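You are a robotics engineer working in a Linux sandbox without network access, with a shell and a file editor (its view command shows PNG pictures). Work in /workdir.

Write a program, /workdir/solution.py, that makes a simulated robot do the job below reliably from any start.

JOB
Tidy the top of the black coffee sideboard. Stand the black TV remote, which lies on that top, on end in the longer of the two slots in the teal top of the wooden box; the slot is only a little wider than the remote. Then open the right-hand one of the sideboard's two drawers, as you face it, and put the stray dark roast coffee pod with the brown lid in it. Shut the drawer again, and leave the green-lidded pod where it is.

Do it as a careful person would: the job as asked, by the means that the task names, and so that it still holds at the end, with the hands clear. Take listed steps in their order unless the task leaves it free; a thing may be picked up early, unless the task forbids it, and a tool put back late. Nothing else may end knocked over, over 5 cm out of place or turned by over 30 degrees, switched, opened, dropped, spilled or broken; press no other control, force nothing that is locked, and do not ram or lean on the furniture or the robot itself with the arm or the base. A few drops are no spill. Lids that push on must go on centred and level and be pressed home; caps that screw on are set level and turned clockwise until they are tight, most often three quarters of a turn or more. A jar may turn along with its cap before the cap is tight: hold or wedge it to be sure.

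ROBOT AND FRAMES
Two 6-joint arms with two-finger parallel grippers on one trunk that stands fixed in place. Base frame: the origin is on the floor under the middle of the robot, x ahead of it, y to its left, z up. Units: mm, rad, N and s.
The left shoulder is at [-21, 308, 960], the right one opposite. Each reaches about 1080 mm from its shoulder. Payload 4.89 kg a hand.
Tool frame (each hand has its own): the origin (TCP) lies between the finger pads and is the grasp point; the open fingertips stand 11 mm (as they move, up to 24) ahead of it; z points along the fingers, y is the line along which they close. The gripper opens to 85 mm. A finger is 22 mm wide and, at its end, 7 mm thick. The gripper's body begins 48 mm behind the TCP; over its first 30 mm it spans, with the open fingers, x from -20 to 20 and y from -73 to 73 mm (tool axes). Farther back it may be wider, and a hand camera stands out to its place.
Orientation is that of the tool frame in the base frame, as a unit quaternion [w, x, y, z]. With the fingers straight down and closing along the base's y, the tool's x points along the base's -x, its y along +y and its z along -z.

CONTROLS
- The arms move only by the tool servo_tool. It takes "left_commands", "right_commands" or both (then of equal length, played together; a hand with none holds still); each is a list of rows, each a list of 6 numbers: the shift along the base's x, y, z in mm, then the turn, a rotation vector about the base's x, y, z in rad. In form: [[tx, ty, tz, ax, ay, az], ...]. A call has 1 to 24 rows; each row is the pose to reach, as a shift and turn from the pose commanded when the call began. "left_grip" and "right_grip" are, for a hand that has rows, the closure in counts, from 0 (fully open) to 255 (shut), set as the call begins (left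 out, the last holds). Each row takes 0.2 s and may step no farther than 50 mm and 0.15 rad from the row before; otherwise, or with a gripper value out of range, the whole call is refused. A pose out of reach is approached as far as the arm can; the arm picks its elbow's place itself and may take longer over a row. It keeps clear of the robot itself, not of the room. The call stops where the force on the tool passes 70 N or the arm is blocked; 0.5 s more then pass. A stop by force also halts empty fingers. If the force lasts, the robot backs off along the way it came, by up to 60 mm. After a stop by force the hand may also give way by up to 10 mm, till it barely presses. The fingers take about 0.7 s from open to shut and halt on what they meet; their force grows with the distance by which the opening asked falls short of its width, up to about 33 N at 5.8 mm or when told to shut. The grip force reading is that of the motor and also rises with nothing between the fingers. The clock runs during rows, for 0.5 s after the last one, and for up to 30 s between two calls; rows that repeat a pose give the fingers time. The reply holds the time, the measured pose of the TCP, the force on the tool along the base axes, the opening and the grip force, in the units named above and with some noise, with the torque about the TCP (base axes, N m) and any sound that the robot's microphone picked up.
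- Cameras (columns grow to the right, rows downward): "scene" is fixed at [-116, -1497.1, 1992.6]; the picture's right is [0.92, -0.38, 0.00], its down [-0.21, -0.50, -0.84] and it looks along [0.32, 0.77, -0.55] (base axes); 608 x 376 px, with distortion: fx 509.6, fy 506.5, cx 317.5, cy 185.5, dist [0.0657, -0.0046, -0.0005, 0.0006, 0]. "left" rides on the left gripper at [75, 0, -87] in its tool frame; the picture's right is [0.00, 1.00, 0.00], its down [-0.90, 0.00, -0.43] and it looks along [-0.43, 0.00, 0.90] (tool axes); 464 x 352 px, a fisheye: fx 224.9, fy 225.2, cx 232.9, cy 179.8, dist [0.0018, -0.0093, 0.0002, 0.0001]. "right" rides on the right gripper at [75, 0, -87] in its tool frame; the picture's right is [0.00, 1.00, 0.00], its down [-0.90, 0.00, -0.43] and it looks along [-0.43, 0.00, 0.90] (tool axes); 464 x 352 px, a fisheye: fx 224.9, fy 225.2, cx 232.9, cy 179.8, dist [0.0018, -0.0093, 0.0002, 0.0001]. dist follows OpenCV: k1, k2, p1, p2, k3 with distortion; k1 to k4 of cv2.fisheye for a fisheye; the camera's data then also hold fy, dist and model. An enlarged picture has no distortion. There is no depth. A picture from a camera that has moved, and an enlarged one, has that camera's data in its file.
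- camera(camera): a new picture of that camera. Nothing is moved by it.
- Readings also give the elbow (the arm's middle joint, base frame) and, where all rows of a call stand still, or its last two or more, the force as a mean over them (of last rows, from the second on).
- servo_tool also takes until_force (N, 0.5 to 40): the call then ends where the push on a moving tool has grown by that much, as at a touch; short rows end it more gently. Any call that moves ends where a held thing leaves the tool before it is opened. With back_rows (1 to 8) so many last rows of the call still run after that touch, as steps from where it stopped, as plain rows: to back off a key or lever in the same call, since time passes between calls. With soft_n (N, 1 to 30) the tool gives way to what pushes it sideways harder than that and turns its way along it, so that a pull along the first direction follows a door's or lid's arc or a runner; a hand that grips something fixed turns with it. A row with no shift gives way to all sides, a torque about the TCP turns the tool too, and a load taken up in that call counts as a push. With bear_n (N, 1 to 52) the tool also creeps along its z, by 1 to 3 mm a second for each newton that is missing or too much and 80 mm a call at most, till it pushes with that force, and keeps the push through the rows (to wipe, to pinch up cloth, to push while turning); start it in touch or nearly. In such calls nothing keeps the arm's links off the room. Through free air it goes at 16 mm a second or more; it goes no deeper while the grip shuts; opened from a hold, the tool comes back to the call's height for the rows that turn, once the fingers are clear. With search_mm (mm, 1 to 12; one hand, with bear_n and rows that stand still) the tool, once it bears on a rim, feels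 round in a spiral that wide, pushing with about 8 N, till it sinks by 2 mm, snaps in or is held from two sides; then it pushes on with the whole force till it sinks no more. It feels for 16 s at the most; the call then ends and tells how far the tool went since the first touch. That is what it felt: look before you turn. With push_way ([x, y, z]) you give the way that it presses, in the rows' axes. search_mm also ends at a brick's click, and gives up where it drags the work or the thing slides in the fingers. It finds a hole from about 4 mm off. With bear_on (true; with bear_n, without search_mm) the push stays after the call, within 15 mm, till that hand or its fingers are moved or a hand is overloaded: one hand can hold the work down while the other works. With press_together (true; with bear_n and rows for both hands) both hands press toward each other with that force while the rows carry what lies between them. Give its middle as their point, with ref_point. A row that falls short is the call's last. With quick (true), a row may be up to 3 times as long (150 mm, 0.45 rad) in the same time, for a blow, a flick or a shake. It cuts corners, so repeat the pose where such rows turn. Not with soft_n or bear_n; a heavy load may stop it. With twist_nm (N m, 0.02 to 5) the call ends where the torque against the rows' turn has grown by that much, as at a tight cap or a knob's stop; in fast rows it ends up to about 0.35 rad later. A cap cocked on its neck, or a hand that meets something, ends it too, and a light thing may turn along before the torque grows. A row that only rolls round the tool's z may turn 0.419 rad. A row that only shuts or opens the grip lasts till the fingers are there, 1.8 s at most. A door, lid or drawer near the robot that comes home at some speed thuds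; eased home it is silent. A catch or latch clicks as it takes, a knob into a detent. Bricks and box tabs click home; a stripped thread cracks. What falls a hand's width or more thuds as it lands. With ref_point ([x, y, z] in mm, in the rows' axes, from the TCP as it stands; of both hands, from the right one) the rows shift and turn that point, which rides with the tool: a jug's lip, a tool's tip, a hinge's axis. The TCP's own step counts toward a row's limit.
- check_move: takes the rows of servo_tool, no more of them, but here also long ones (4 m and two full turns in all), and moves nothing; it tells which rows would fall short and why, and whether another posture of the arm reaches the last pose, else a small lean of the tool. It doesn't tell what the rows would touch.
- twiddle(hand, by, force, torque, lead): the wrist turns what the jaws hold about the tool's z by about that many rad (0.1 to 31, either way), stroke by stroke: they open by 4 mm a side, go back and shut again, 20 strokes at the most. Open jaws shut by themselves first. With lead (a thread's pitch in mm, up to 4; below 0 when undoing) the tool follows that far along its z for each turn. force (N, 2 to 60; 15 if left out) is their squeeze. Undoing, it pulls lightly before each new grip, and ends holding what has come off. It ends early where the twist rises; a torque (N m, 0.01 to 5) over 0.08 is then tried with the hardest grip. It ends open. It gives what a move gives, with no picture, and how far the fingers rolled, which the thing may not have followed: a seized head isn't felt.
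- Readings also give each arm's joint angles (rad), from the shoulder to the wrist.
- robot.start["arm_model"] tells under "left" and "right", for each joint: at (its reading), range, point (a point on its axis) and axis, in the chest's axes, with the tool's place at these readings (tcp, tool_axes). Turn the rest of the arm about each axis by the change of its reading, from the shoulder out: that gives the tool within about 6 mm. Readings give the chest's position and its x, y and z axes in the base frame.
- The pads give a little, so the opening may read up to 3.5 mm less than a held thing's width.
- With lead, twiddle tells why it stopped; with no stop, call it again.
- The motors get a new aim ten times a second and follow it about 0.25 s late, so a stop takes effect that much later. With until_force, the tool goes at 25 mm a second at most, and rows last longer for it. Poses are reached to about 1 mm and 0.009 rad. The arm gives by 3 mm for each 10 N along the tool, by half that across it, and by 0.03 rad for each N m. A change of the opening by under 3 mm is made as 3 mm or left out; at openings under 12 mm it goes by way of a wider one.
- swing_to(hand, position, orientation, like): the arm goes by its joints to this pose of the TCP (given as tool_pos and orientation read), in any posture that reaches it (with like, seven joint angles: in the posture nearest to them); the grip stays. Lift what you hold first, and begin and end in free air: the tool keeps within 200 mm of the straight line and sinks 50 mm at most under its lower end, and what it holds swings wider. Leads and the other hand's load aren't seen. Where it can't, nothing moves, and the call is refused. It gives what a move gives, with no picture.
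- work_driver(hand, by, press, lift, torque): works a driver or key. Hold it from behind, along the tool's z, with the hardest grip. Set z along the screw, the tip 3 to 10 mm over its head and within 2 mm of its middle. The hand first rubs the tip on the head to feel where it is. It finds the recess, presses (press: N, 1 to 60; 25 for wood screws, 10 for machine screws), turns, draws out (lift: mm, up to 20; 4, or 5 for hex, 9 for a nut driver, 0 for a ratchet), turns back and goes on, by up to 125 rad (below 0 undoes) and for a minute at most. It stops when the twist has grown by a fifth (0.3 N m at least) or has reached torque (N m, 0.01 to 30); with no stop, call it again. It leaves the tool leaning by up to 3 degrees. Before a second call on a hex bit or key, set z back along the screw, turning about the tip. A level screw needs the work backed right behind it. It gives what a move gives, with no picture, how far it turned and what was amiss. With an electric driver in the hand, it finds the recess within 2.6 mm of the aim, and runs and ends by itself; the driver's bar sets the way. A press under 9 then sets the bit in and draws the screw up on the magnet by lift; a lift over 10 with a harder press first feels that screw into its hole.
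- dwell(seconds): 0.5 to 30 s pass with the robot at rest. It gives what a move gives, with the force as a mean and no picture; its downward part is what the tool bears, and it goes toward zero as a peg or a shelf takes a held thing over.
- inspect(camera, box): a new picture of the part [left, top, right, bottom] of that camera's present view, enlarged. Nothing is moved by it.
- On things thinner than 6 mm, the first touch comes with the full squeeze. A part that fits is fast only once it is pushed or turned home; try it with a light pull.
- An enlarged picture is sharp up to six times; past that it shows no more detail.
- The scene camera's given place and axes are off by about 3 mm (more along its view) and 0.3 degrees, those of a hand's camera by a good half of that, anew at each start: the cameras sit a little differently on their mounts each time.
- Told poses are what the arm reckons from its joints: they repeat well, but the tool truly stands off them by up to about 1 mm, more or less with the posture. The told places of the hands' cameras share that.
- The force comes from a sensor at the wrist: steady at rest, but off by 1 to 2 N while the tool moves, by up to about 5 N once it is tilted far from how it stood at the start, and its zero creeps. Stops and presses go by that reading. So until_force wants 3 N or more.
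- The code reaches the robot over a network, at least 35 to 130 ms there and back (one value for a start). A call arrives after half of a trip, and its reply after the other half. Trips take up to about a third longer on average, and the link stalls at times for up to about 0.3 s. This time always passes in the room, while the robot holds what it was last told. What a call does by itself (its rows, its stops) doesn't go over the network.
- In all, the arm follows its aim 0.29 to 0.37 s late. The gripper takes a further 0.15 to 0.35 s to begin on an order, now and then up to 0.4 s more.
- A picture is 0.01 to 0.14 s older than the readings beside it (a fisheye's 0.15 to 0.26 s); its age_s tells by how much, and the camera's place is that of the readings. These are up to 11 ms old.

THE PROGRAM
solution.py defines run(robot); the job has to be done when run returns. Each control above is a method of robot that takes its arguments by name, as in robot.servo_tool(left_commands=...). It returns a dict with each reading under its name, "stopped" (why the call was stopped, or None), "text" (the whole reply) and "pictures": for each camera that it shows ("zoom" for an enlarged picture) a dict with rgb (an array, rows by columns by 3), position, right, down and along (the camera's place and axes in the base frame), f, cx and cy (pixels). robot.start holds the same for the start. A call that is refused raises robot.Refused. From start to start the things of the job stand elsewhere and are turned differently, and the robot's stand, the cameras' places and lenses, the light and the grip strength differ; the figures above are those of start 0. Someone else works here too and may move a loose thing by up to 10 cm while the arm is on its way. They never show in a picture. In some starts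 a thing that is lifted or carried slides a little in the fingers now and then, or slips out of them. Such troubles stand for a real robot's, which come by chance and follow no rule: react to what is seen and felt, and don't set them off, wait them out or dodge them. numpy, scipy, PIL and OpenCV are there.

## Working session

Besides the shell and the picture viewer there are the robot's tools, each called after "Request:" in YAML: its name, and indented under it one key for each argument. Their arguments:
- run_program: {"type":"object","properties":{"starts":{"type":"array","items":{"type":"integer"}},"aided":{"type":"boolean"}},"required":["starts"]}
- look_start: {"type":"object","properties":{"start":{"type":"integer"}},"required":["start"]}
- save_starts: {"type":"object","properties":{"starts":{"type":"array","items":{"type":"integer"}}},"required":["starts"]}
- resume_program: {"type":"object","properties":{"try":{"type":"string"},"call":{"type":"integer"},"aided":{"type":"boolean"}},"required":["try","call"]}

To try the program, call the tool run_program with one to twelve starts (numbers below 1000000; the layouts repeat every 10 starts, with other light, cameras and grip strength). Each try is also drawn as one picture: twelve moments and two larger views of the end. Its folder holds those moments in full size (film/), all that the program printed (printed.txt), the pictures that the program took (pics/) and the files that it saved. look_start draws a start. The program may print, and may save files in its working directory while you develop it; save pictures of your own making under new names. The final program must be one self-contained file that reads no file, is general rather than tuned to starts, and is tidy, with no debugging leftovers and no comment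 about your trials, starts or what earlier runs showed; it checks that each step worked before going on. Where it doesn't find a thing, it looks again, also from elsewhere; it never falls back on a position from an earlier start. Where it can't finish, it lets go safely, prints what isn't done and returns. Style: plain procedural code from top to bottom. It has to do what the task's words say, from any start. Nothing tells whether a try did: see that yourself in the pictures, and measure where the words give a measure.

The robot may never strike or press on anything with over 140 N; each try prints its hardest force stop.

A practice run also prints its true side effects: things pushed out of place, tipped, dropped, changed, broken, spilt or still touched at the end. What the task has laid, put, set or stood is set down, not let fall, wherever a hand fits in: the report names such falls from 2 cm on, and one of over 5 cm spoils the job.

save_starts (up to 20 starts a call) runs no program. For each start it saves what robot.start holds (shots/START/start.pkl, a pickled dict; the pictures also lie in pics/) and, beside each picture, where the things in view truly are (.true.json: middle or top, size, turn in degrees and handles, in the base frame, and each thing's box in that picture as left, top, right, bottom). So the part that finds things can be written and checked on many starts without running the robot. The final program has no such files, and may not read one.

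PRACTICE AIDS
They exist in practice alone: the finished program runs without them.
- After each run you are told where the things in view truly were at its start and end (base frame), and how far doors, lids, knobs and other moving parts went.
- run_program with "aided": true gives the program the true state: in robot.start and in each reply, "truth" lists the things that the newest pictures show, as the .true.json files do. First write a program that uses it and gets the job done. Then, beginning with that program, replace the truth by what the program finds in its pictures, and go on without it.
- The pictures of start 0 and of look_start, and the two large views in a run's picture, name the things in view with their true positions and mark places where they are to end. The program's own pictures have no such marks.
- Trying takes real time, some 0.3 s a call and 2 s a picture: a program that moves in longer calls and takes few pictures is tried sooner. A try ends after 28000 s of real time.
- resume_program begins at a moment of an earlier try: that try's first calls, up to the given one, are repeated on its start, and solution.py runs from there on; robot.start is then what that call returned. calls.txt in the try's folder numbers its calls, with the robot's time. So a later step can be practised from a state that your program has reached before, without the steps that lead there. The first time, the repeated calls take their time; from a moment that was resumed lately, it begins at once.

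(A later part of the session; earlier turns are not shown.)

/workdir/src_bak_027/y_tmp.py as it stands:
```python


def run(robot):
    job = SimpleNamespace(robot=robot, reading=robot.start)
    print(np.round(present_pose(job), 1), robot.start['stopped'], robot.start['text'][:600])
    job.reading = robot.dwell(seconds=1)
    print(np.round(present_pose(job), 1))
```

```bash
cd /workdir && cat src/e_steps.py
```

```text
# ---------------------------------------------------------------- getting to know the room

def place_box(job, box):
    job.box = box
    job.room['box'] = [block(box, (-BOX_WIDTH / 2, -BOX_LENGTH / 2, -BOX_HEIGHT), (BOX_WIDTH / 2, BOX_LENGTH / 2, 0))]


def measure_box(job, box):
    """Look at the box from above the place where it was last seen, and note where it stands."""
    vantages = vantages_beside(box, (70, 0, 140, 0, 0), (40, -20, 180, 0, 0), (0, 0, 200, 0, 0))
    place_box(job, search(job, vantages, see_box) or box)


def find_box(job):
    box = search(job, [shifted(RIGHT_REST, shift) for shift in ((0, 0, 0), (40, -120, 0), (-30, 120, 0))], see_box)
    if box is None:
        raise Trouble('the box is not to be seen')
    measure_box(job, box)
    job.top = job.box.place[2] - BOX_HEIGHT
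    job.gains = job.gains * TEAL_TINT * job.box.colour[1] / job.box.colour


def place_sideboard(job, front):
    job.front = front
    job.room['sideboard'] = [block(front, *corners) for corners in SIDEBOARD]
    job.room['fixtures'] = [block(front, *corners) for corners in FIXTURES]
    place_drawer(job, front.place)


def place_drawer(job, knob):
    job.out = -seen_from(job.front, knob)[0]
    job.drawer = SimpleNamespace(place=beside(job.front, -job.out, 0, 0), yaw=job.front.yaw)
    job.room['drawer'] = [block(job.drawer, *corners) for corners in DRAWER]


def survey(job):
    """Move the left hand aside; find the box, the right-hand drawer and the stray pod."""
    move(job, LEFT_REST, side='left')
    find_box(job)
    travel(job, RIGHT_REST)
    vantages = vantages_beside(job.box, (-250, 240, 20, 15, 25), (-270, 280, 0, 10, 35), (-240, 160, 50, 30, 25))
    front = search(job, vantages, lambda picture: see_drawers(picture, job.top - KNOB_BELOW_TOP))
    if front is None:
        raise Trouble('the knobs of the drawers are not to be seen')
    place_sideboard(job, front)
    place_sideboard(job, SimpleNamespace(place=find_knob(job), yaw=front.yaw))
    find_pod_on_top(job)


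# ---------------------------------------------------------------- the remote

def hold_of(hand, remote):
    """How the remote sits in the hand: its free end in the tool frame, and the hand's tilt when it is level."""
    axes = attitude(*hand[3:])
    way = remote.axis @ axes
    way *= np.sign(way[0])
    foot = (remote.place - hand[:3]) @ axes + REMOTE_LENGTH / 2 * way
    return SimpleNamespace(foot=foot * [1, 0, 1], tilt=angle(-way[2], way[0]))


def measure_hold(job, hold):
    """The hold as the camera shows it now; the former one if the keys don't show."""
    remote = see_remote(look(job), facing=-tool_axes(job)[:, 2])
    check_grip(job)
    return hold if remote is None else hold_of(present_pose(job), remote)


def carrying(hold, foot, yaw, incline):
    """The hand's pose with the remote's free end at foot and its other end raised by incline."""
    return pose(foot - attitude(yaw, incline + hold.tilt) @ hold.foot, yaw, incline + hold.tilt)


def seated(job, hold, inward=0, left=0):
    return carrying(hold, beside(job.box.slot, 1.5 + inward, left, -SLOT_DEPTH), job.box.yaw, 90)


def behind_box(job, hold, yaw, lift, incline):
    """The hand's pose with the remote over the free part of the top, where it can be turned round."""
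    middle = beside(job.box.slot, TURNING_SPOT, 0, REMOTE_THICKNESS / 2 + lift - BOX_HEIGHT)
    return carrying(hold, middle - REMOTE_LENGTH / 2 * turn(yaw)[:, 0], yaw, incline)


def turning(job, hold, yaw, final_yaw, lift):
    return [behind_box(job, hold, between, lift, max(-hold.tilt, 0)) for between in np.linspace(yaw, final_yaw, 7)]


def remote_grasps(remote):
    """Grasps across the remote near either end, with the other end on the camera's side."""
    grasps = []
    for way, reach, lean in product((remote.axis, -remote.axis), (35, 40), (0, -10, -20, 10)):
        yaw, incline = angle(way[1], way[0]), angle(way[2], norm(way[:2]))
        face = -attitude(yaw, incline)[:, 2]
        sine, cosine = np.sin(np.radians(lean)), np.cos(np.radians(lean))
        above = FINGER_REACH * cosine + 11 * abs(sine) + 2.5 - REMOTE_THICKNESS / 2
        grasps.append(pose(remote.place + (reach - 14 * sine) * way + above * face, yaw, incline + lean))
    return grasps


def rate_remote_grasp(job, remote, grasp):
    """Room for the hand counts first, at the remote and at the slot; then an upright hand."""
    if abs(grasp[3]) > YAW_LIMIT:
        return -np.inf
    hold = hold_of(grasp, remote)
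    taking = clearance(job, path([shifted(grasp, 90 * UP), grasp], 30), ignoring=('sideboard',))
    standing = clearance(job, [seated(job, hold)])
    power_key_up = remote.axis @ turn(grasp[3])[:, 0] > 0
    return (min(taking, 20) + 0.5 * np.clip(standing, 0, 15)
            - 0.2 * abs(hold.tilt) - 0.1 * hold.foot[0] + 2 * power_key_up)


def remote_vantages(job):
    return vantages_beside(job.box.slot, (150, 0, 135, 0, 0), (150, 0, 170, -90, 0), (150, -20, 170, 90, 0),
                           (80, 50, 200, 0, 0), (40, -30, 200, 0, 0), (-120, 0, 200, 0, 0))


def find_remote_edge(job, area):
    """The upper edge of a remote that rests on its side, if two pictures agree on it."""
    seen = []
    for vantage in remote_vantages(job):
        travel(job, vantage)
        edge = see_dark_bar(look(job), area, REMOTE_WIDTH - 3, REMOTE_THICKNESS - 1)
        if edge is not None:
            if any(norm(edge.place - other.place) < 10 for other in seen):
                return edge
            seen.append(edge)
    return None


def yaws_along(line):
    return [yaw for yaw in (angle(line[1], line[0]), angle(-line[1], -line[0])) if abs(yaw) <= YAW_LIMIT]


def find_remote_back(job, edge):
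    """The way in which the back of a remote on its side faces, by whether its red key shows from one side."""
    view = max((pose(edge.place + turn(yaw) @ [-25, 0, 80], yaw, 25) for yaw in yaws_along(np.cross(UP, edge.axis))),
               key=lambda view: clearance(job, [view]))
    travel(job, view)
    return turn(view[3])[:, 0] * (1 if see_power_key(look(job), edge) else -1)


def tip_remote_flat(job, edge):
    """Ease a remote that rests on its side over with a rising fingertip; onto its back, if there is room."""
    way = find_remote_back(job, edge)
    if (edge.place - beside(job.box.slot, TURNING_SPOT, 0, 0)) @ way > 55:
        way = -way
    stroke = [edge.place + aside * way + up * UP for aside, up in ((-17, 70), (-17, 2), (17, 20))]
    routes = [[pose(point - finger * way, yaw, 0) for point in stroke]
              for yaw, finger in product(yaws_along(edge.axis), (OPENING / 2 + 7, -OPENING / 2))]
    route = max(routes, key=lambda route: min(clearance(job, route), 20) - 0.01 * abs(route[0][3]))
    check_room(job, route)
    grip(job, OPENING)
    travel(job, route[0])
    servo(job, route[1:], 5, until_force=8)
    move(job, shifted(present_pose(job), 60 * UP))


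def approach_remote(job):
    """Look for the remote's keys, then for its back, and come down over it; returns it and its grasp."""
    area = block(job.front, (seen_from(job.front, job.box.place)[0], -310, KNOB_BELOW_TOP), (465, 15, KNOB_BELOW_TOP))
    for see in (see_remote, partial(see_remote_back, area=area)):
        remote = search(job, remote_vantages(job), see)
        if remote is not None:
            with suppress(Trouble):
                return hover_over(job, remote, see, remote_grasps, partial(rate_remote_grasp, job))
    edge = find_remote_edge(job, area)
    if edge is not None:
        tip_remote_flat(job, edge)
    raise Trouble('the remote was not found lying where it can be taken')


def pick_remote(job):
    """Take the remote and turn it square to the box; returns the hold and its height over the top."""
    remote, grasp = approach_remote(job)
    job.remote_taken = True
    close_on(job, grasp, REMOTE_WIDTH, 30)
    job.room['remote'] = [block(job.box.slot, (-15, -25, 0), (15, 25, REMOTE_LENGTH - SLOT_DEPTH + 4))]
    hold = measure_hold(job, hold_of(grasp, remote))
    flat_behind_box = remote.place[2] < job.top + 22 and seen_from(job.box, remote.place)[0] > BOX_WIDTH / 2 + 15
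    lift = 20 if flat_behind_box else BOX_HEIGHT + 35
    move(job, shifted(grasp, lift * UP), *turning(job, hold, grasp[3], job.box.yaw, lift), step=20)
    return measure_hold(job, hold), lift


def fits(job, hold):
    return clearance(job, [seated(job, hold)], ignoring=('remote',)) > 2


def lower_into_slot(job, hold):
    """From above the slot, feel the remote down to its floor; tells whether it got there.

    Any touch well below the teal is the floor: it comes early if the remote has slid down in the fingers.
    """
    for offset in ((0, 0), (0, 0), (6, 0), (-6, 0), (0, 8), (0, -8)):
        hold = measure_hold(job, hold)
        if not fits(job, hold):
            break
        seat = seated(job, hold, *offset)
        move(job, np.r_[seat[:2], present_pose(job)[2], seat[3:]])
        if set_down(job, seat) < SLOT_DEPTH - 15:
            return True
        move(job, shifted(seat, max(present_pose(job)[2] - seat[2] + 25, SLOT_DEPTH + 25) * UP), step=10)
    return False


def lay_remote_down(job, hold, lift):
    yaw = max(job.box.yaw + np.array([0, 90, -90]),
              key=lambda yaw: min(clearance(job, [behind_box(job, hold, yaw, 0, 0)], ignoring=('sideboard',)), 20))
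    move(job, *turning(job, hold, job.box.yaw, yaw, lift), behind_box(job, hold, yaw, 20, 0), step=20)
    set_down(job, behind_box(job, hold, yaw, 0, 0))
    release(job)


def bring_remote(job):
    """Pick the remote up, raise it over the slot and set it in."""
    measure_box(job, job.box)
    hold, lift = pick_remote(job)
    if fits(job, hold):
        # The remote leans back till it is over the slot, so that it would fall on its back if it slipped.
        lowest = REMOTE_THICKNESS / 2 + lift - BOX_HEIGHT
        raising = [carrying(hold, beside(job.box.slot, inward, 0, max(up, lowest)), job.box.yaw, incline)
                   for inward, up, incline in ((80, -48, 35), (80, 35, 62), (0, 32, 90))]
        move(job, *raising, step=20)
        if lower_into_slot(job, hold):
            release(job)
            return
        move(job, *raising[::-1], step=20)
    lay_remote_down(job, hold, lift)
    raise Trouble('the remote would not go into the slot')


def upper_end_grasps(remote):
    """Grasps across the upper end of a remote in the slot, from in front of it to nearly along it."""
    grasps = []
    for reach, tilt in product((60, 70), range(20, 101, 10)):
        axes = remote.axes @ attitude(0, tilt)
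        grasps.append(pose_with_axes(remote.place + reach * remote.axis - 8 * axes[:, 2], axes))
    return grasps


def straightening(job, remote, grasp):
    """The hand's poses: before a leaning remote, at the grasp, with it eased off the rim, and with it upright."""
    drawn = shifted(grasp, (remote.sunk - SLOT_DEPTH + 25) * remote.axis)
    upright = shifted(seated(job, hold_of(grasp, remote)), 25 * UP)
    return [shifted(grasp, -50 * attitude(*grasp[3:])[:, 2]), grasp, 0.6 * drawn + 0.4 * upright, upright]


def rate_straightening(job, remote, grasp):
    """Room for the hand counts first; then a hand that is square to the remote and has a deep grip."""
    hold = hold_of(grasp, remote)
    room = clearance(job, path(straightening(job, remote, grasp), 15), ignoring=('remote',))
    return min(room, 12) - 0.05 * abs(hold.tilt) - 0.05 * norm(hold.foot) - 0.3 * max(grasp[4] - 90, 0)


def straighten_remote(job, remote):
    """Take a remote that leans in the slot by its upper end, ease it upright and set it down again."""
    grasp = max(upper_end_grasps(remote), key=partial(rate_straightening, job, remote))
    before, _, eased, _ = poses = straightening(job, remote, grasp)
    check_room(job, poses, ignoring=('remote',))
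    grip(job, OPENING)
    travel(job, before)
    close_on(job, grasp, REMOTE_WIDTH, 30)
    move(job, eased, step=8)
    seat = seated(job, measure_hold(job, hold_of(grasp, remote)))
    move(job, shifted(seat, 25 * UP), step=8)
    set_down(job, seat)
    release(job)


def find_remote_in_slot(job):
    """Look at the slot from three sides; returns the remote if it sticks out of it."""
    pictures, boxes = [], []
    for view in ((-15, -50, 190, 0, 0), (90, -70, 190, 0, 0), (50, 60, 190, 0, 0)):
        travel(job, *vantages_beside(job.box.slot, view))
        pictures.append(look(job))
        place_box(job, see_box_again(pictures[-1], job.box) or job.box)
        boxes.append(job.box)
    remote = see_remote_in_slot(pictures, boxes)
    job.room['remote'] = [] if remote is None else [
        SimpleNamespace(place=remote.place + along * remote.axis, yaw=job.box.yaw, half=np.array([18, 26, 20]))
        for along in (10, 40, 70)]
    return remote


def stand_remote(job):
    remote = find_remote_in_slot(job) if job.remote_taken else None
    if remote is None:
        bring_remote(job)
    elif remote.lean > UPRIGHT:
        straighten_remote(job, remote)
    else:
        return
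    remote = find_remote_in_slot(job)
    if remote is None or remote.lean > UPRIGHT:
        raise Trouble('the remote does not stand in the slot')


# ---------------------------------------------------------------- the drawer

def knob_grasp(job):
    return pose(beside(job.drawer, -5, 0, 7), job.front.yaw, 35)


def find_knob(job):
    """Look at the right-hand knob from close by, and note how far its drawer stands out."""
    for _ in range(3):
        expected = job.out
        vantages = vantages_beside(job.drawer, (-30, 0, 97, 0, 35), (-50, 0, 130, 0, 35), (-40, -50, 110, 15, 40))
        knob = search(job, vantages, lambda picture: see_knob(picture, job.front, expected))
        if knob is None:
            break
        place_drawer(job, knob)
        if abs(job.out - expected) < 15:
            return knob
    raise Trouble('the knob is not to be seen')


def take_knob(job):
    grip(job, OPENING)
    find_knob(job)
    close_on(job, knob_grasp(job), KNOB_SIZE, 15)


def slide_drawer(job, out, step, **options):
    grasp = shifted(knob_grasp(job), (job.out - out) * turn(job.front.yaw)[:, 0])
    servo(job, [grasp], step, **options)


def leave_knob(job):
    """Let go of the knob and look where it has stayed."""
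    place_drawer(job, present_pose(job)[:3] + job.drawer.place - knob_grasp(job)[:3])
    grip(job, OPENING)
    move(job, shifted(present_pose(job), turn(job.front.yaw) @ [-25, 0, 90]))
    find_knob(job)


def open_drawer(job):
    take_knob(job)
    slide_drawer(job, DRAWER_PULL, 10, soft_n=6)
    leave_knob(job)
    if job.out < DRAWER_PULL - 15:
        raise Trouble('the drawer did not come out far enough')


def shut_drawer(job):
    take_knob(job)
    if job.out > 15:
        slide_drawer(job, 15, 10, soft_n=6)
    slide_drawer(job, -15, 1, until_force=15)
    leave_knob(job)
    if job.out > DRAWER_SHUT:
        raise Trouble('the drawer still stands out')


# ---------------------------------------------------------------- the pod

def see_pod(job, area, picture, near=None):
    """The stray pod on a level area, or near a former place on it; a toppled one counts once it has been held."""
    view = block(near, (-130, -130, 0), (130, 130, 0)) if near else block(area, -area.half - 30, area.half + 30)
    solids = job.room['fixtures'] + job.room['box']
    for see in (see_upright_pods, see_toppled_pods) if job.pod_taken else (see_upright_pods,):
        for pod in see(picture, view):
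            if distance_to(area, pod.place) < 1 and all(distance_to(solid, pod.middle) > 5 for solid in solids):
                pod.area, pod.on_top = area, area.place[2] > job.top - 20
                return pod
    return None


def see_pod_again(job, pod, picture):
    """The pod from close by; the drawer's front hides part of one that lies in it, so there the former sight holds."""
    now = see_pod(job, pod.area, picture, near=pod)
    return pod if now is not None and not now.on_top and norm(now.place - pod.place) < 15 else now


def find_pod_on_top(job):
    vantages = vantages_beside(job.front, (30, -70, 310, 0, 0), (0, -160, 340, 0, 10), (-40, 60, 320, 0, 10),
                               (200, -100, 360, 0, 0), (330, -140, 340, 0, 0))
    top = block(job.front, (22, -260, KNOB_BELOW_TOP), (420, 300, KNOB_BELOW_TOP))
    pod = search(job, vantages, partial(see_pod, job, top))
    job.room['pod'] = [] if pod is None else [block(pod, (-22, -22, 0), (22, 22, POD_HEIGHT))]
    return pod


def drawer_vantages(job):
    return vantages_beside(job.drawer, (140, 0, 190, 0, 0), (140, -90, 210, 0, 0), (140, 80, 210, 0, 0))


def find_pod_in_drawer(job):
    return search(job, drawer_vantages(job), partial(see_pod, job, block(job.drawer, *DRAWER_FLOOR)))


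def find_pod(job):
    """The stray pod, wherever it is; a toppled pod in the drawer is taken for it only if none is on the top."""
    pod = find_pod_in_drawer(job) if job.pod_taken else None
    if pod is None or not pod.upright:
        pod = find_pod_on_top(job) or pod
    if pod is None:
        raise Trouble('the pod is not to be seen')
    return pod


def find_free_spot(job):
    spot = search(job, drawer_vantages(job), partial(see_free_spot, floor=block(job.drawer, *DRAWER_FLOOR)))
    if spot is None:
        raise Trouble('the drawer has no room for the pod')
    return spot


def pod_grasps(pod):
    """Grasps from above; and slanting ones across the rim if the pod lies on the top with its lid toward the robot."""
    if pod.upright:
        return [pose(pod.lid + 3 * UP, *angles) for angles in product(range(-150, 151, 10), range(-30, 31, 10))]
    grasps = [pose(pod.middle + 10 * UP, *angles) for angles in product(POD_YAWS, (0, -10, -20))]
    return grasps + [pose(pod.lid - 6 * attitude(yaw, -SLANT)[:, 2], yaw, -SLANT) for yaw in (140, 165, -140)
                     if pod.on_top and np.cos(np.radians(yaw - pod.yaw)) > 0.94]


def slanting(grasp):
    return grasp[4] == -SLANT


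def pod_leaving(job, pod, grasp):
    """The hand's poses as it lifts the pod and takes it out in front of the top."""
    lifted = shifted(grasp, max(job.top + 15 - pod.place[2], 15) * UP)
    return [lifted, shifted(lifted, turn(job.front.yaw) @ [min(-55 - seen_from(job.front, grasp[:3])[0], 0), 0, 0])]


def stowing(job, spot, pod, grasp):
    """The hand's poses from the grasp on an upright pod till it stands on the spot in the drawer."""
    def rate(placing):
        room = clearance(job, path([shifted(placing, 90 * UP), placing], 30), ignoring=('pod',))
        return min(room, 12) - 0.02 * abs(placing[3] - grasp[3])

    tilt = np.clip(grasp[4], -20, 20)
    placing = max((pose(spot + grasp[:3] - pod.place, job.front.yaw + yaw, tilt) for yaw in (0, 165)), key=rate)
    return [*pod_leaving(job, pod, grasp), shifted(placing, 110 * UP), placing]


def righting(job, pod, grasp):
    """The hand's poses from the grasp on a toppled pod till it is on the front of the top.

    A slanting grasp stands it up there; any other lays it with its lid toward the robot, ready for a slanting one.
    """
    spot = beside(job.front, 50, -60, KNOB_BELOW_TOP)
    goal = pod_at(spot, job.front.yaw + (0 if slanting(grasp) else 160), slanting(grasp))
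    turned = goal.axes @ pod.axes.T
    placing = pose_with_axes(goal.middle + turned @ (grasp[:3] - pod.middle), turned @ attitude(*grasp[3:]))
    placing[3] = np.clip(placing[3], POD_YAWS[0], POD_YAWS[-1])
    lifted, out = pod_leaving(job, pod, grasp)
    return [lifted, out, pose(out[:3], grasp[3], 0), pose(out[:3], placing[3], 0), shifted(placing, 20 * UP), placing]


def pod_route(job, spot, pod, grasp):
    return stowing(job, spot, pod, grasp) if pod.upright else righting(job, pod, grasp)


def rate_pod_grasp(job, spot, pod, grasp):
    """Room for the hand counts first; then a square grip on a toppled pod, an upright hand and little turning."""
    route = pod_route(job, spot, pod, grasp)
    taking = clearance(job, path([shifted(grasp, 90 * UP), grasp, *route[:2]], 30),
                       ignoring=('sideboard', 'pod') if pod.on_top else ('pod',))
    placing = clearance(job, path(route[1:], 30), ignoring=('pod',))
    square = 0 if pod.upright else np.cos(np.radians(4 * (grasp[3] - pod.yaw)))
    return (min(taking, placing + 8, 20) + 3 * square + 22 * slanting(grasp) - 0.2 * abs(grasp[4])
            - 0.01 * abs(grasp[3]) - 0.02 * abs(route[-1][3] - grasp[3]))


def carry_pod(job, pod, spot):
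    """Pick the pod up, carry it along its route and feel it down; it is put back if it won't go down."""
    pod, grasp = hover_over(job, pod, partial(see_pod_again, job, pod), pod_grasps, partial(rate_pod_grasp, job, spot))
    *route, placing = pod_route(job, spot, pod, grasp)
    check_room(job, path([grasp, *route, placing], 30), ignoring=('sideboard', 'drawer', 'pod'))
    job.pod_taken, job.room['pod'] = True, []
    close_on(job, grasp, POD_SIZE, POD_SIZE - 7 if pod.upright else POD_FOOT)
    move(job, *route, step=20)
    for inward in (8, -8, 16, 0):
        if set_down(job, np.r_[present_pose(job)[:2], placing[2:]]) < 18:
            release(job)
            return
        move(job, np.r_[present_pose(job)[:2], route[-1][2:]], shifted(route[-1], inward * turn(job.front.yaw)[:, 0]))
    move(job, *route[::-1], step=20)
    set_down(job, grasp)
    release(job)
    raise Trouble('the pod would not go down')


def stow_pod(job):
    """Carry the pod till it is seen standing in the drawer; one that has toppled is stood up on the top first."""
    for _ in range(5):
        pod = find_pod(job)
        if pod.upright and not pod.on_top:
            return
        carry_pod(job, pod, find_free_spot(job))
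    raise Trouble('the pod does not stand in the drawer')


# ---------------------------------------------------------------- the job

def attempt(job, step, tries):
    """Try a step till it has worked; returns what went wrong last if it never did."""
    for _ in range(tries):
        try:
            step(job)
            return None
        except (Trouble, job.robot.Refused) as trouble:
            reason = trouble
        with suppress(Trouble, job.robot.Refused):
            let_go_safely(job)
    return reason


def run(robot):
    job = SimpleNamespace(robot=robot, reading=robot.start, asked=85, gains=1.0, room={}, out=0,
                          remote_taken=False, pod_taken=False)
    steps = [(survey, 2, 'find the things'),
             (stand_remote, 15, 'stand the remote in the slot'),
             (open_drawer, 3, 'open the right-hand drawer'),
             (stow_pod, 6, 'stand the pod in the drawer')]
    for number, (step, tries, _) in enumerate(steps):
        trouble = attempt(job, step, tries)
        if trouble is not None:
            print(f'Stopped: {trouble}. Not done:', '; '.join(task for _, _, task in steps[number:]))
            break
    if job.out > DRAWER_SHUT and attempt(job, shut_drawer, 3) is not None:
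        print('Not done: shut the drawer')
    if attempt(job, lambda job: travel(job, RIGHT_REST), 2) is not None:
        print('Not done: take the hand clear')
```

```bash
cd /workdir && cat src/y_tmp.py src/z_dev.py
```

```text
def run(robot):
    job = SimpleNamespace(robot=robot, reading=robot.start, asked=70)
    def say(tag):
        r = job.reading
        heard = [l for l in r['text'].split('\n') if 'heard' in l]
        print(tag, np.round(present_pose(job)[:3] + tip, 1).tolist(), np.round(present_pose(job)[3:], 1).tolist(), 'F', r['right_force'], 'w', r['right_opening'], (r['stopped'] or '')[:30], heard)
    A = (90, 0, -35)
    tip = attitude(*A) @ [0, -35, 16]
    at = lambda x, z: pose(np.array([x, -120, z]) - tip, *A)
    move(job, at(465, 890), at(492, 845)); say('above')
    servo(job, [at(510, 845)], 1, until_force=5); say('front')
    move(job, at(494, 845))
    servo(job, [at(494, 812)], 2, until_force=5); say('neck')
    z = present_pose(job)[2] + tip[2]
    robot.inspect(camera='right', box=[130, 120, 340, 300])
    servo(job, [at(474, z)], 4); say('pull')
    servo(job, [at(280, z)], 10); say('pulled')
    robot.inspect(camera='right', box=[130, 120, 340, 300])
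    servo(job, [at(320, z)], 4); say('push')
    robot.inspect(camera='right', box=[130, 120, 340, 300])
    servo(job, [at(485, z)], 10); say('push')
    servo(job, [at(520, z)], 1, until_force=15); say('home')
    move(job, shifted(present_pose(job), [-3, 0, 0]), shifted(present_pose(job), [-20, 0, 50])); say('off')


# ================= development logging
import pickle, sys, traceback, time
_OUT = open('out.txt', 'w')
_LOG = []
_TRUTH = {}
def _say(*a): print(*a, file=_OUT, flush=True)
def _r(v): return np.round(np.array(v, float), 1).tolist()
def look(job):
    job.reading = job.robot.dwell(seconds=0.5)
    r = job.robot.camera(camera='right')
    f = sys._getframe(1); names = []
    while f and len(names) < 3: names.append(f.f_code.co_name); f = f.f_back
    t = r.get('truth'); t = t if isinstance(t, list) else (t or {}).get('things', [])
    _LOG.append(dict(tag='<'.join(names), pic=r['pictures']['right'], truth=t, reading={k: v for k, v in job.reading.items() if k not in ('pictures', 'truth')}))
    keep = {'tv remote': 'R', 'dark roast coffee pod': 'P'}
    _say(f"{job.reading['clock']:.0f} look{len(_LOG)-1}", '<'.join(names), np.round(present_pose(job)).astype(int).tolist(),
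         *[f"{keep[x['name']]}{[int(c) for c in x['centre']]}/{x['yaw']:.0f}/{x['tilt']}" for x in t if x['name'] in keep],
         *[f"D{x['now']:.0f}" for x in t if x['name'] == 'coffee pod drawer'])
    picture = r['pictures']['right']
    return {**picture, 'rgb': np.clip(picture['rgb'] * job.gains, 0, 255).astype(np.float32)}
_servo = servo
def servo(job, goals, step, side='right', **options):
    s = _servo(job, goals, step, side, **options)
    heard = [l for l in job.reading['text'].split('\n') if 'heard' in l]
    if s or heard or options:
        _say(f"{job.reading['clock']:.0f}   servo", sys._getframe(1).f_code.co_name, options, 'off', _r(present_pose(job, side) - goals[-1]), 'F', job.reading['right_force'], 'w', job.reading['right_opening'], (s or '')[:40], heard)
    return s
def _wrap(name, show):
    f = globals()[name]
    def g(*a, **k):
        v = f(*a, **k); _say('     ', name, show(v, *a)); return v
    globals()[name] = g
_wrap('measure_box', lambda v, job, b: (_r(job.box.slot.place), _r(job.box.yaw)))
_wrap('place_sideboard', lambda v, job, fr: (_r(fr.place), _r(fr.yaw)))
_wrap('find_knob', lambda v, job: (_r(v), _r(job.out)))
for _n in ('find_pod_on_top', 'find_pod_in_drawer'): _wrap(_n, lambda v, job: v and (_r(v.middle), v.upright, _r(v.yaw)))
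_wrap('hover_over', lambda v, job, *a: (_r(v[0].place), _r(v[1]), 'clear', _r(clearance(job, [v[1]], ('sideboard', 'pod')))))
_wrap('measure_hold', lambda v, job, h: (_r(v.foot), _r(v.tilt), 'SAME' if v is h else ''))
_wrap('grip', lambda v, job, o: (o, job.reading['right_opening'], job.reading['right_finger_force']))
_wrap('set_down', lambda v, *a: _r(v))
_wrap('find_remote_in_slot', lambda v, *a: v and (_r(v.place), _r(100 * v.axis), _r(v.lean)))
_wrap('find_remote_edge', lambda v, *a: v and (_r(v.place), _r(100 * v.axis)))
_wrap('find_remote_back', lambda v, *a: _r(100 * v))
_attempt = attempt
def attempt(job, step, tries):
    task = step.__name__
    def logged(job):
        _say('STEP', task)
        try: step(job)
        except Exception as e:
            _say('TROUBLE', repr(e)[:150]); print(f"{job.reading['clock']:.0f}", task[:9], str(e)[:45] if 'left the' not in repr(e) else 'slip'); raise
    return _attempt(job, logged, tries)
_run = run
def run(robot):
    try: _run(robot)
    except Exception: _say(traceback.format_exc()); raise
    finally: pickle.dump(_LOG, open('log.pkl', 'wb'))
```

```bash
cd /workdir && cat src/b_math.py src/c_vision.py
```

```text
# ---------------------------------------------------------------- geometry

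def unit(vector):
    return vector / norm(vector)


def turn(yaw):
    return Rotation.from_euler('z', yaw, degrees=True).as_matrix()


def attitude(yaw, tilt, bank=0):
    """The tool's axes as columns."""
    return Rotation.from_euler('ZXY', np.transpose([yaw, bank, 180 - tilt]), degrees=True).as_matrix()


def angle(rise, run):
    return np.degrees(np.arctan2(rise, run))


def pose(place, yaw, tilt, bank=0):
    return np.r_[place, yaw, tilt, bank]


def pose_with_axes(place, axes):
    yaw, bank = angle(-axes[0, 1], axes[1, 1]), angle(axes[2, 1], norm(axes[:2, 1]))
    back, _, down = axes[:, 2] @ attitude(yaw, 0, bank)
    return pose(place, yaw, angle(-back, down), bank)


def shifted(hand, shift):
    return hand + np.r_[shift, 0, 0, 0]


def beside(thing, inward, left, up):
    """A point given in the level axes of a thing that has a place and a yaw."""
    return thing.place + turn(thing.yaw) @ [inward, left, up]


def seen_from(thing, points):
    """The reverse of beside: how far inward, left and up of the thing the points lie."""
    return (points - thing.place) @ turn(thing.yaw)


def block(thing, low, high):
    """A block, or a level area, between two corners given beside a thing."""
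    low, high = np.array(low), np.array(high)
    return SimpleNamespace(place=beside(thing, *(low + high) / 2), yaw=thing.yaw, half=(high - low) / 2)


def distance_to(solid, points):
    """How far the points lie outside a block; below zero inside it."""
    over = np.abs(seen_from(solid, points)) - solid.half
    return norm(np.maximum(over, 0), axis=-1) + np.minimum(over.max(axis=-1), 0)


def path(poses, step):
    """Poses along the straight legs between the given ones, at most step mm and 7 degrees apart."""
    between = []
    for begin, end in zip(poses, poses[1:]):
        count = max(norm((end - begin)[:3]) / step, norm((end - begin)[3:]) / 7, 1)
        between.extend(np.linspace(begin, end, int(np.ceil(count)) + 1)[1:])
    return between


# ---------------------------------------------------------------- pictures

def camera_axes(picture):
    return np.array([picture['right'], picture['down'], picture['along']])


def fisheye_stretch(picture, off_axis):
    return 1 + sum(k * off_axis ** (2 * n + 2) for n, k in enumerate(picture['dist']))


def rays(picture, pixels):
    """Unit directions in the base frame through pixels of a hand camera's picture."""
    flat = (np.reshape(pixels, (-1, 2)) - [picture['cx'], picture['cy']]) / [picture['f'], picture['fy']]
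    radius = np.maximum(norm(flat, axis=1), 1e-9)
    off_axis = radius
    for _ in range(5):
        off_axis = radius / fisheye_stretch(picture, off_axis)
    return np.c_[flat * (np.sin(off_axis) / radius)[:, None], np.cos(off_axis)] @ camera_axes(picture)


def project(picture, points):
    """Pixels at which points of the base frame show."""
    local = (points - picture['position']) @ camera_axes(picture).T
    radius = np.maximum(norm(local[..., :2], axis=-1), 1e-9)
    off_axis = np.arctan2(radius, local[..., 2])
    flat = local[..., :2] * (off_axis * fisheye_stretch(picture, off_axis) / radius)[..., None]
    return flat * [picture['f'], picture['fy']] + [picture['cx'], picture['cy']]


def on_level(picture, pixels, height):
    """Points where the pixels' rays meet a level plane."""
    ways = rays(picture, pixels)
    return picture['position'] + ways * (height - picture['position'][2]) / np.minimum(ways[:, 2:], -0.02)


def level_view(picture, area, above=0):
    """The plane at some height over a level area, at 1 mm a pixel: its colours and its points."""
    inward, left = np.mgrid[-area.half[0]:area.half[0], -area.half[1]:area.half[1]]
    points = area.place + np.dstack([inward, left, 0 * left + above]) @ turn(area.yaw).T
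    where = project(picture, points).astype(np.float32)
    return cv2.remap(picture['rgb'], where, None, cv2.INTER_LINEAR), points


def covered_by(corners, area, eye):
    """The pixels, in a level view of the area, that a solid with these corners hides from the eye."""
    ways = corners - eye
    points = eye + ways * (area.place[2] - eye[2]) / ways[:, 2:]
    outline = cv2.convexHull(np.rint(16 * (seen_from(area, points) + area.half)[:, 1::-1]).astype(np.int32))
    return cv2.fillConvexPoly(np.zeros(np.ceil(2 * area.half[:2]).astype(int), np.uint8), outline, 1, shift=4) > 0


def channels(rgb):
    return cv2.split(cv2.GaussianBlur(rgb.astype(np.float32), (0, 0), 0.7))


def disc(size):
    size = int(size) // 2 * 2 + 1
    return cv2.getStructuringElement(cv2.MORPH_ELLIPSE, (size, size))


def morph(image, operation, size):
    return cv2.morphologyEx(image.astype(np.float32), operation, disc(size))


def mean_under(image, stencil):
    """For each pixel, the image's mean under the stencil that is centred there."""
    return cv2.filter2D(image.astype(np.float32), -1, stencil / stencil.sum(), borderType=cv2.BORDER_CONSTANT)


def outlines(mask, least_area):
    """Outer outlines of a mask's patches, largest first."""
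    found = cv2.findContours(mask.astype(np.uint8), cv2.RETR_EXTERNAL, cv2.CHAIN_APPROX_NONE)[0]
    return sorted((c for c in found if cv2.contourArea(c) >= least_area), key=cv2.contourArea, reverse=True)


def filled(outline, shape):
    return cv2.drawContours(np.zeros(shape[:2], np.uint8), [outline], -1, 1, -1) > 0


def diameter(outline):
    return 2 * cv2.minEnclosingCircle(outline)[1] + 1


def roundness(outline):
    return cv2.contourArea(outline) / (np.pi / 4 * (diameter(outline) - 1) ** 2)


def centre_of(weights):
    sums = cv2.moments(weights.astype(np.float32))
    return np.array([sums['m10'], sums['m01']]) / max(sums['m00'], 1e-9)


def rectangle(points):
    """Middle, length, width and yaw of the smallest level rectangle round the points."""
    (x, y), (first, second), yaw = cv2.minAreaRect(points[:, :2].astype(np.float32))
    if first < second:
        first, second, yaw = second, first, yaw + 90
    return np.array([x, y, points[0, 2]]), first, second, yaw


# ---------------------------------------------------------------- finding things in a picture

def teal(rgb):
    red, green, blue = channels(rgb)
    return (green - red > 0.25 * green) & (blue > 0.7 * green) & (blue < 1.2 * green) & (green > 60)


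def see_box(picture):
    """The box's top, with the yaw across it: its longer slot, its colour and where on it the teal shows."""
    mask = teal(picture['rgb'])
    eye = picture['position']
    for outline in outlines(mask, 600):
        length = rectangle(on_level(picture, outline, eye[2] - 100))[1]
        height = eye[2] - 100 * (BOX_LENGTH + 2 * COLOUR_BLEED) / length
        middle, _, width, yaw = rectangle(on_level(picture, outline, height))
        slots = [rectangle(on_level(picture, hole, height))
                 for hole in outlines(filled(outline, mask.shape) & ~mask, 40)[:2]]
        if abs(width - BOX_WIDTH) < 12 and len(slots) == 2:
            box = SimpleNamespace(place=middle, yaw=yaw % 180 - 90, half=np.array([BOX_WIDTH, BOX_LENGTH, 8]) / 2 - 4)
            place, length, width, _ = max(slots, key=lambda slot: slot[1])
            box.slot = SimpleNamespace(place=place, yaw=box.yaw, half=np.array([width, length, 0]) / 2 + COLOUR_BLEED)
            box.colour = np.median(picture['rgb'][filled(outline, mask.shape) & mask], axis=0)
            box.bare = morph(teal(level_view(picture, box)[0]), cv2.MORPH_ERODE, 7) > 0
            return box
    return None


def see_box_again(picture, box):
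    """A known box where it stands now, by the outline of its top alone, which may be partly hidden."""
    for outline in outlines(teal(picture['rgb']), 600):
        middle, length, width, yaw = rectangle(on_level(picture, outline, box.place[2]))
        if abs(length - BOX_LENGTH) < 10 and abs(width - BOX_WIDTH) < 10:
            now = SimpleNamespace(place=middle, yaw=yaw % 180 - 90, half=box.half, bare=box.bare)
            now.slot = SimpleNamespace(place=beside(now, *seen_from(box, box.slot.place)), yaw=now.yaw,
                                       half=box.slot.half)
            return now
    return None


def white_marks(whiteness, key_size):
    """Centre and size of each bright mark on a dark ground that is no larger than a key."""
    bright = morph(whiteness, cv2.MORPH_TOPHAT, 1.3 * key_size)
    peak = morph(bright, cv2.MORPH_DILATE, key_size)
    marks = []
    for outline in outlines((bright > 0.5 * peak) & (peak > 60), 0.03 * key_size ** 2):
        near = morph(filled(outline, bright.shape), cv2.MORPH_DILATE, 3)
        marks.append((centre_of(near * np.maximum(bright - 0.25 * peak, 0)), diameter(outline)))
    return marks


def red_patches(picture):
    red, green, blue = channels(picture['rgb'])
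    reddish = (red - green > np.maximum(25, 0.3 * red)) & (abs(green - blue) < 0.3 * (red - green))
    return outlines(morph(reddish, cv2.MORPH_CLOSE, 5), 20)[:8]


def see_power_key(picture, edge):
    """Whether the red key shows on a remote that rests on its side."""
    return any(norm(on_level(picture, outline, edge.place[2] - REMOTE_WIDTH / 2).mean(axis=0) - edge.place) < 80
               for outline in red_patches(picture))


def see_remote(picture, facing=UP):
    """The remote's middle and its axis toward the red power key, from the marks on its three keys."""
    red, green, blue = channels(picture['rgb'])
    whiteness = np.minimum(green, blue)
    span = POWER_ALONG - MINUS_ALONG
    shares = np.array([PLUS_ALONG - MINUS_ALONG, POWER_ALONG - PLUS_ALONG]) / span
    best, least_misfit = None, 1.0
    for outline in red_patches(picture):
        hull = cv2.convexHull(outline)
        size = diameter(hull)
        if size > 70 or roundness(hull) < 0.35:
            continue
        key = morph(filled(hull, red.shape), cv2.MORPH_ERODE, 0.15 * size) > 0
        ground, lettering = np.percentile(whiteness[key], [20, 98])
        power = centre_of(key * np.maximum(whiteness - (0.7 * ground + 0.3 * lettering), 0))
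        marks = [mark for mark in white_marks(whiteness, size) if size < norm(mark[0] - power) < 7 * size]
        for (plus, plus_size), (minus, minus_size) in permutations(marks, 2):
            # Three points on a line at known spacings fix that line in space.
            ways = rays(picture, [power, plus, minus])
            mix = np.linalg.lstsq(ways[::2].T, ways[1], rcond=None)[0]
            if mix.min() <= 0:
                continue
            ends = ways[::2] * (mix / shares)[:, None]
            points = np.array([ends[0], ways[1], ends[1]]) * span / norm(ends[0] - ends[1])
            bend = norm(shares @ points[::2] - points[1])
            sizes = norm(points, axis=1) * [size, plus_size, minus_size] / picture['f']
            misfit = norm([bend / 2, *np.log(sizes / [POWER_KEY_SIZE, MARK_SIZE, MARK_SIZE]) / [0.25, 0.4, 0.4]])
            axis = unit(points[0] - points[2])
            if misfit < least_misfit and abs(axis @ facing) < 0.9:
                face = unit(facing - (facing @ axis) * axis)
                middle = picture['position'] + points[1] - PLUS_ALONG * axis - MARK_ABOVE * face
                best, least_misfit = SimpleNamespace(place=middle, axis=axis), misfit
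    return best


def see_dark_bar(picture, area, above, width):
    """The middle and axis of a plain, dark bar of the remote's length, at some height over a level area."""
    rgb, points = level_view(picture, area, above)
    red, green, blue = channels(rgb)
    down, across = np.gradient(cv2.GaussianBlur(np.log(green + blue + 20), (0, 0), 1.2))
    edges = (down + 1j * across) ** 2  # squared, so that it doesn't matter which side is the brighter
    edges /= np.abs(edges) + 0.025 ** 2
    unlike = np.maximum(np.abs(edges), (green > 110) | (red + green + blue == 0))
    grid = np.dstack(np.mgrid[-95:96, -95:96])
    best, best_score = None, 0.25
    for yaw in range(0, 180, 3):
        along, aside = np.moveaxis(grid @ turn(yaw)[:2, :2], -1, 0)
        crosswise = (edges * np.exp(-2j * np.radians(yaw))).real
        sides = [mean_under(-crosswise, (abs(aside - side * width / 2) < 2) & (abs(along) < 80)) for side in (-1, 1)]
        ends = mean_under(crosswise, (abs(abs(along) - REMOTE_LENGTH / 2) < 2) & (abs(aside) < width / 2 - 3))
        inside = mean_under(unlike, (abs(along) < 78) & (abs(aside) < max(width / 2 - 8, 1)))
        score = 0.6 * np.minimum(*sides) + 0.4 * ends - inside
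        if score.max() > best_score:
            best_score = score.max()
            best = SimpleNamespace(place=points[score == best_score][0], axis=turn(area.yaw + yaw)[:, 0])
    return best


def see_remote_back(picture, area):
    """The remote when it lies on its keys in a level area."""
    bar = see_dark_bar(picture, area, REMOTE_THICKNESS + 2, REMOTE_WIDTH)
    return bar and SimpleNamespace(place=bar.place - REMOTE_THICKNESS / 2 * UP, axis=bar.axis)


def remote_in_slot(slot, back, sideways, inward, left):
    """The remote on the box's floor at two leans, and off the slot's middle by two shares of its play there.

    Its corners are those of the part that sticks out, drawn in a little for the rounded edges.
    """
    axes = turn(slot.yaw) @ Rotation.from_euler('YX', [back, sideways], degrees=True).as_matrix()
    axis = axes[:, 2]
    square = np.array(list(product((-0.5, 0.5), repeat=2)))
    sections = np.array([square * [REMOTE_THICKNESS - less, REMOTE_WIDTH - less] @ axes[:, :2].T for less in (0, 5.5)])
    crossings = sections - sections[..., 2:] * axis / axis[2]
    play = np.maximum(slot.half + 1 - (crossings[0] @ turn(slot.yaw)).max(axis=0), 2)
    passage = beside(slot, inward * play[0], left * play[1], 0)
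    sunk = (SLOT_DEPTH + sections[0, :, 2].min()) / axis[2]
    corners = passage + np.vstack([crossings[1], sections[1] + (REMOTE_LENGTH - 2 - sunk) * axis])
    return SimpleNamespace(place=passage + (REMOTE_LENGTH / 2 - sunk) * axis, axis=axis, axes=axes,
                           sunk=sunk, lean=angle(norm(axis[:2]), axis[2]), corners=corners)


def see_remote_in_slot(pictures, boxes):
    """The remote when it sticks out of the slot, fitted to the teal that it hides in several pictures of the box."""
    hidden = [box.bare & ~teal(level_view(picture, box)[0]) for picture, box in zip(pictures, boxes)]
    utmost = np.array([WEDGED_BACK, WEDGED_SIDEWAYS, 1, -1])

    def misfit(shares):
        remotes = [remote_in_slot(box.slot, *shares * utmost) for box in boxes]
        return sum(np.sum((covered_by(remote.corners, box, picture['position']) & box.bare) != seen)
                   for remote, box, picture, seen in zip(remotes, boxes, pictures, hidden))

    shares = min((np.r_[leans, np.sign(leans)] for leans in product(np.arange(-7, 8) / 7, repeat=2)), key=misfit)
    for spread in (1, 0.4):
        simplex = shares - spread * np.eye(5, 4) * np.copysign([0.14, 0.14, 1, 1], shares)
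        shares = minimize(misfit, shares, method='Nelder-Mead', bounds=[(-1, 1)] * 4,
                          options={'initial_simplex': simplex, 'xatol': 0.01}).x
    return remote_in_slot(boxes[-1].slot, *shares * utmost) if misfit(shares) < 0.5 * np.sum(hidden) - 50 else None


def ruddiness(red, green, blue):
    """About 0.35 for wood and brass, 0.5 for brown and orange, whatever the brightness."""
    return (red - green) / np.maximum(red - blue, 1)


def see_knobs(picture, height):
    """The places of round brass things of a knob's size on a dark ground, at the knobs' height."""
    red, green, blue = channels(picture['rgb'])
    brass = (red > 45) & (green > 0.5 * red) & (green < 1.02 * red) & (blue < 0.65 * red)
    knobs = []
    for outline in outlines(morph(brass, cv2.MORPH_OPEN, 3), 30):
        hull = cv2.convexHull(outline)
        inside = filled(hull, red.shape)
        place = on_level(picture, centre_of(inside), height)[0]
        size = diameter(hull) * norm(place - picture['position']) / picture['f']
        if 0.7 < size / KNOB_SIZE < 1.7 and roundness(hull) > 0.4:
            around = (morph(inside, cv2.MORPH_DILATE, 0.7 * diameter(hull)) > 0) & ~inside
            if (np.median(red[around]) < 0.5 * np.median(red[inside])
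                    and np.median(ruddiness(red, green, blue)[inside]) < 0.47):
                knobs.append(place)
    return knobs


def see_drawers(picture, height):
    """The right-hand one of the pair of knobs, and the yaw into the sideboard."""
    for right, left in permutations(see_knobs(picture, height), 2):
        yaw = angle(right[0] - left[0], left[1] - right[1])
        if abs(norm(left - right) - KNOB_SPACING) < 25 and abs(yaw) < 30:
            return SimpleNamespace(place=right, yaw=yaw)
    return None


def see_knob(picture, front, out):
    """The knob on the right-hand drawer's line of travel that is nearest to where it is expected."""
    knobs = [knob for knob in see_knobs(picture, front.place[2]) if abs(seen_from(front, knob)[1]) < 25]
    return min(knobs, key=lambda knob: abs(seen_from(front, knob)[0] + out), default=None)


def brown(rgb):
    red, green, blue = channels(rgb)
    return (red > 40) & (green > 0.4 * red) & (green < 0.72 * red) & (ruddiness(red, green, blue) > 0.41)


def white(rgb):
    red, green, blue = channels(rgb)
    return (green > 80) & (blue > 0.68 * red) & (red > 0.85 * green)


def pod_at(place, yaw, upright):
    """A pod that stands on the place, or lies on it with its lid toward the yaw; its third axis points to the lid."""
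    axes = attitude(yaw, 180 if upright else 90 + POD_SLOPE)
    middle = place + (POD_HEIGHT / 2 if upright else POD_LYING_HEIGHT) * UP
    return SimpleNamespace(place=place, yaw=yaw, upright=upright, axes=axes, middle=middle,
                           lid=middle + POD_HEIGHT / 2 * axes[:, 2])


def see_upright_pods(picture, area):
    """The pod that stands in a level area, known by its lid: a brown disc with bright lettering."""
    rgb, points = level_view(picture, area, POD_HEIGHT)
    red, _, blue = channels(rgb)
    lid = morph(brown(rgb), cv2.MORPH_CLOSE, 27) > 0
    lettering = lid & (red > 1.15 * morph(red, cv2.MORPH_OPEN, 27)) & (morph(blue, cv2.MORPH_TOPHAT, 27) > 25)
    score = mean_under(lettering, disc(0.7 * POD_SIZE)) * (mean_under(lid, disc(0.85 * POD_SIZE)) > 0.95)
    if score.max() > 0.25:
        middle = points[score == score.max()][0]
        for _ in range(3):
            middle = points[lid & (norm(points - middle, axis=2) < 0.55 * POD_SIZE)].mean(axis=0)
        yield pod_at(middle - POD_HEIGHT * UP, area.yaw, True)


def fit_toppled_pod(picture, place):
    """The pod on its side near the place whose cup and lid best match the white and the brown there."""
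    eye = picture['position']
    area = SimpleNamespace(place=place + POD_LYING_HEIGHT * UP, yaw=0, half=np.array([50, 50, 0]))
    rgb = level_view(picture, area)[0]
    cup_seen, lid_seen = morph(white(rgb), cv2.MORPH_OPEN, 9) > 0, morph(brown(rgb), cv2.MORPH_CLOSE, 9) > 0
    circle = np.array([turn(yaw)[:, 0] for yaw in range(0, 360, 20)])

    def misfit(guess):
        pod = pod_at(place + np.r_[guess[:2], 0], guess[2], False)
        rim, shoulder, foot = (pod.lid + (circle * size / 2 - below * UP) @ pod.axes.T
                               for size, below in ((POD_SIZE - 1, 0), (POD_SIZE - 3, 2), (POD_FOOT, POD_HEIGHT)))
        cup, lid = covered_by(np.vstack([shoulder, foot]), area, eye), covered_by(rim, area, eye)
        if (eye - pod.lid) @ pod.axes[:, 2] < 0:
            lid &= ~cup
        return np.sum((cup & ~lid) != cup_seen) + np.sum(lid & ~lid_seen) - np.sum(lid & lid_seen)

    fits = [minimize(misfit, [0, 0, yaw], method='Nelder-Mead',
                     options={'initial_simplex': [0, 0, yaw] + np.eye(4, 3) * [5, 5, 20], 'xatol': 0.5})
            for yaw in range(0, 360, 45)]
    *shift, yaw = min(fits, key=lambda fit: fit.fun).x
    return pod_at(place + [*shift, 0], yaw, False)


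def see_toppled_pods(picture, area):
    """Pods in a level area whose white cup shows although it is seen from steeply above."""
    rgb, points = level_view(picture, area, POD_LYING_HEIGHT)
    for outline in outlines(morph(white(rgb), cv2.MORPH_OPEN, 21), 800):
        middle = points[filled(outline, rgb.shape)].mean(axis=0)
        if diameter(outline) < 1.5 * POD_SIZE and unit(picture['position'] - middle)[2] > 0.72:
            yield fit_toppled_pod(picture, middle - POD_LYING_HEIGHT * UP)


def see_free_spot(picture, floor):
    """The spot on a wooden floor that leaves the most room round a pod, if that is enough."""
    rgb, points = level_view(picture, floor, POD_HEIGHT)
    red, green, blue = channels(rgb)
    wood = (red > green) & (blue < 0.7 * red) & (ruddiness(red, green, blue) < 0.46)
    free = np.pad(morph(wood, cv2.MORPH_CLOSE, 5), 1).astype(np.uint8)
    room = cv2.distanceTransform(free, cv2.DIST_L2, 5)[1:-1, 1:-1] - POD_SIZE / 2
    inward, left, _ = np.moveaxis(seen_from(floor, points), -1, 0)
    best = np.unravel_index(np.argmax(room - 0.06 * np.abs(left) - 0.1 * inward), room.shape)
    return points[best] - POD_HEIGHT * UP if room[best] > 4 else None
```

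```bash
cd /workdir && ls runs | tail -30; ls runs/040*; cat runs/040*/printed.txt; cat runs/040*/calls.txt | tail -20
```

```text
025_start1558
026_start1558
027_start40
027_start41
027_start43
027_start44
027_start45
027_start48
028_start48
029_start1558
030_start48
031_start48
032_start48
033_start48
034_start40
035_start48
036_start50
036_start51
036_start52
036_start53
036_start54
036_start55
036_start56
036_start57
036_start58
036_start59
037_start50
038_start50
039_start50
040_start50
calls.txt
film
film.png
pics
printed.txt
solution.py
above [492.3, -119.1, 845.0] [90.0, -0.3, -35.0] F [1.6, 0.2, 0.7] w 70.3  []
front [499.3, -119.7, 845.0] [90.0, -0.3, -35.0] F [-1.0, -0.5, 0.8] w 70.3 stopped in row 12 (right hand) []
neck [494.2, -120.0, 820.2] [89.7, 0.3, -35.2] F [1.9, 0.1, 2.8] w 70.8 stopped in row 16 (right hand) []
pull [480.0, -120.5, 823.3] [89.6, 0.1, -35.2] F [18.9, -1.4, 7.1] w 73.9  []
pulled [283.0, -120.4, 822.0] [89.5, 0.1, -35.7] F [19.3, -5.3, 14.7] w 75.9  []
push [309.0, -119.5, 820.1] [90.8, -0.2, -36.0] F [-17.1, -2.1, 14.4] w 73.9  []
push [485.0, -118.9, 821.0] [90.3, -0.3, -34.9] F [-16.5, 0.3, 12.9] w 73.1  []
home [503.2, -119.2, 821.2] [90.5, -0.3, -35.9] F [-0.5, 0.2, 4.4] w 72.5 stopped in row 24 (right hand) []
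off [483.0, -119.1, 870.3] [90.5, -0.4, -35.8] F [0.9, 0.3, 0.5] w 70.8  []
54 75.2 s servo_tool
55 76.3 s dwell
56 76.4 s camera
57 77.5 s servo_tool
58 82.4 s servo_tool
59 83.5 s dwell
60 83.6 s camera
61 87.7 s servo_tool
62 90.6 s servo_tool
63 91.5 s servo_tool
64 95.2 s servo_tool
65 95.3 s inspect
66 97.9 s servo_tool
67 102.8 s servo_tool
68 102.9 s inspect
69 105.6 s servo_tool
70 105.7 s inspect
71 110.0 s servo_tool
72 115.4 s servo_tool
73 116.7 s servo_tool
```

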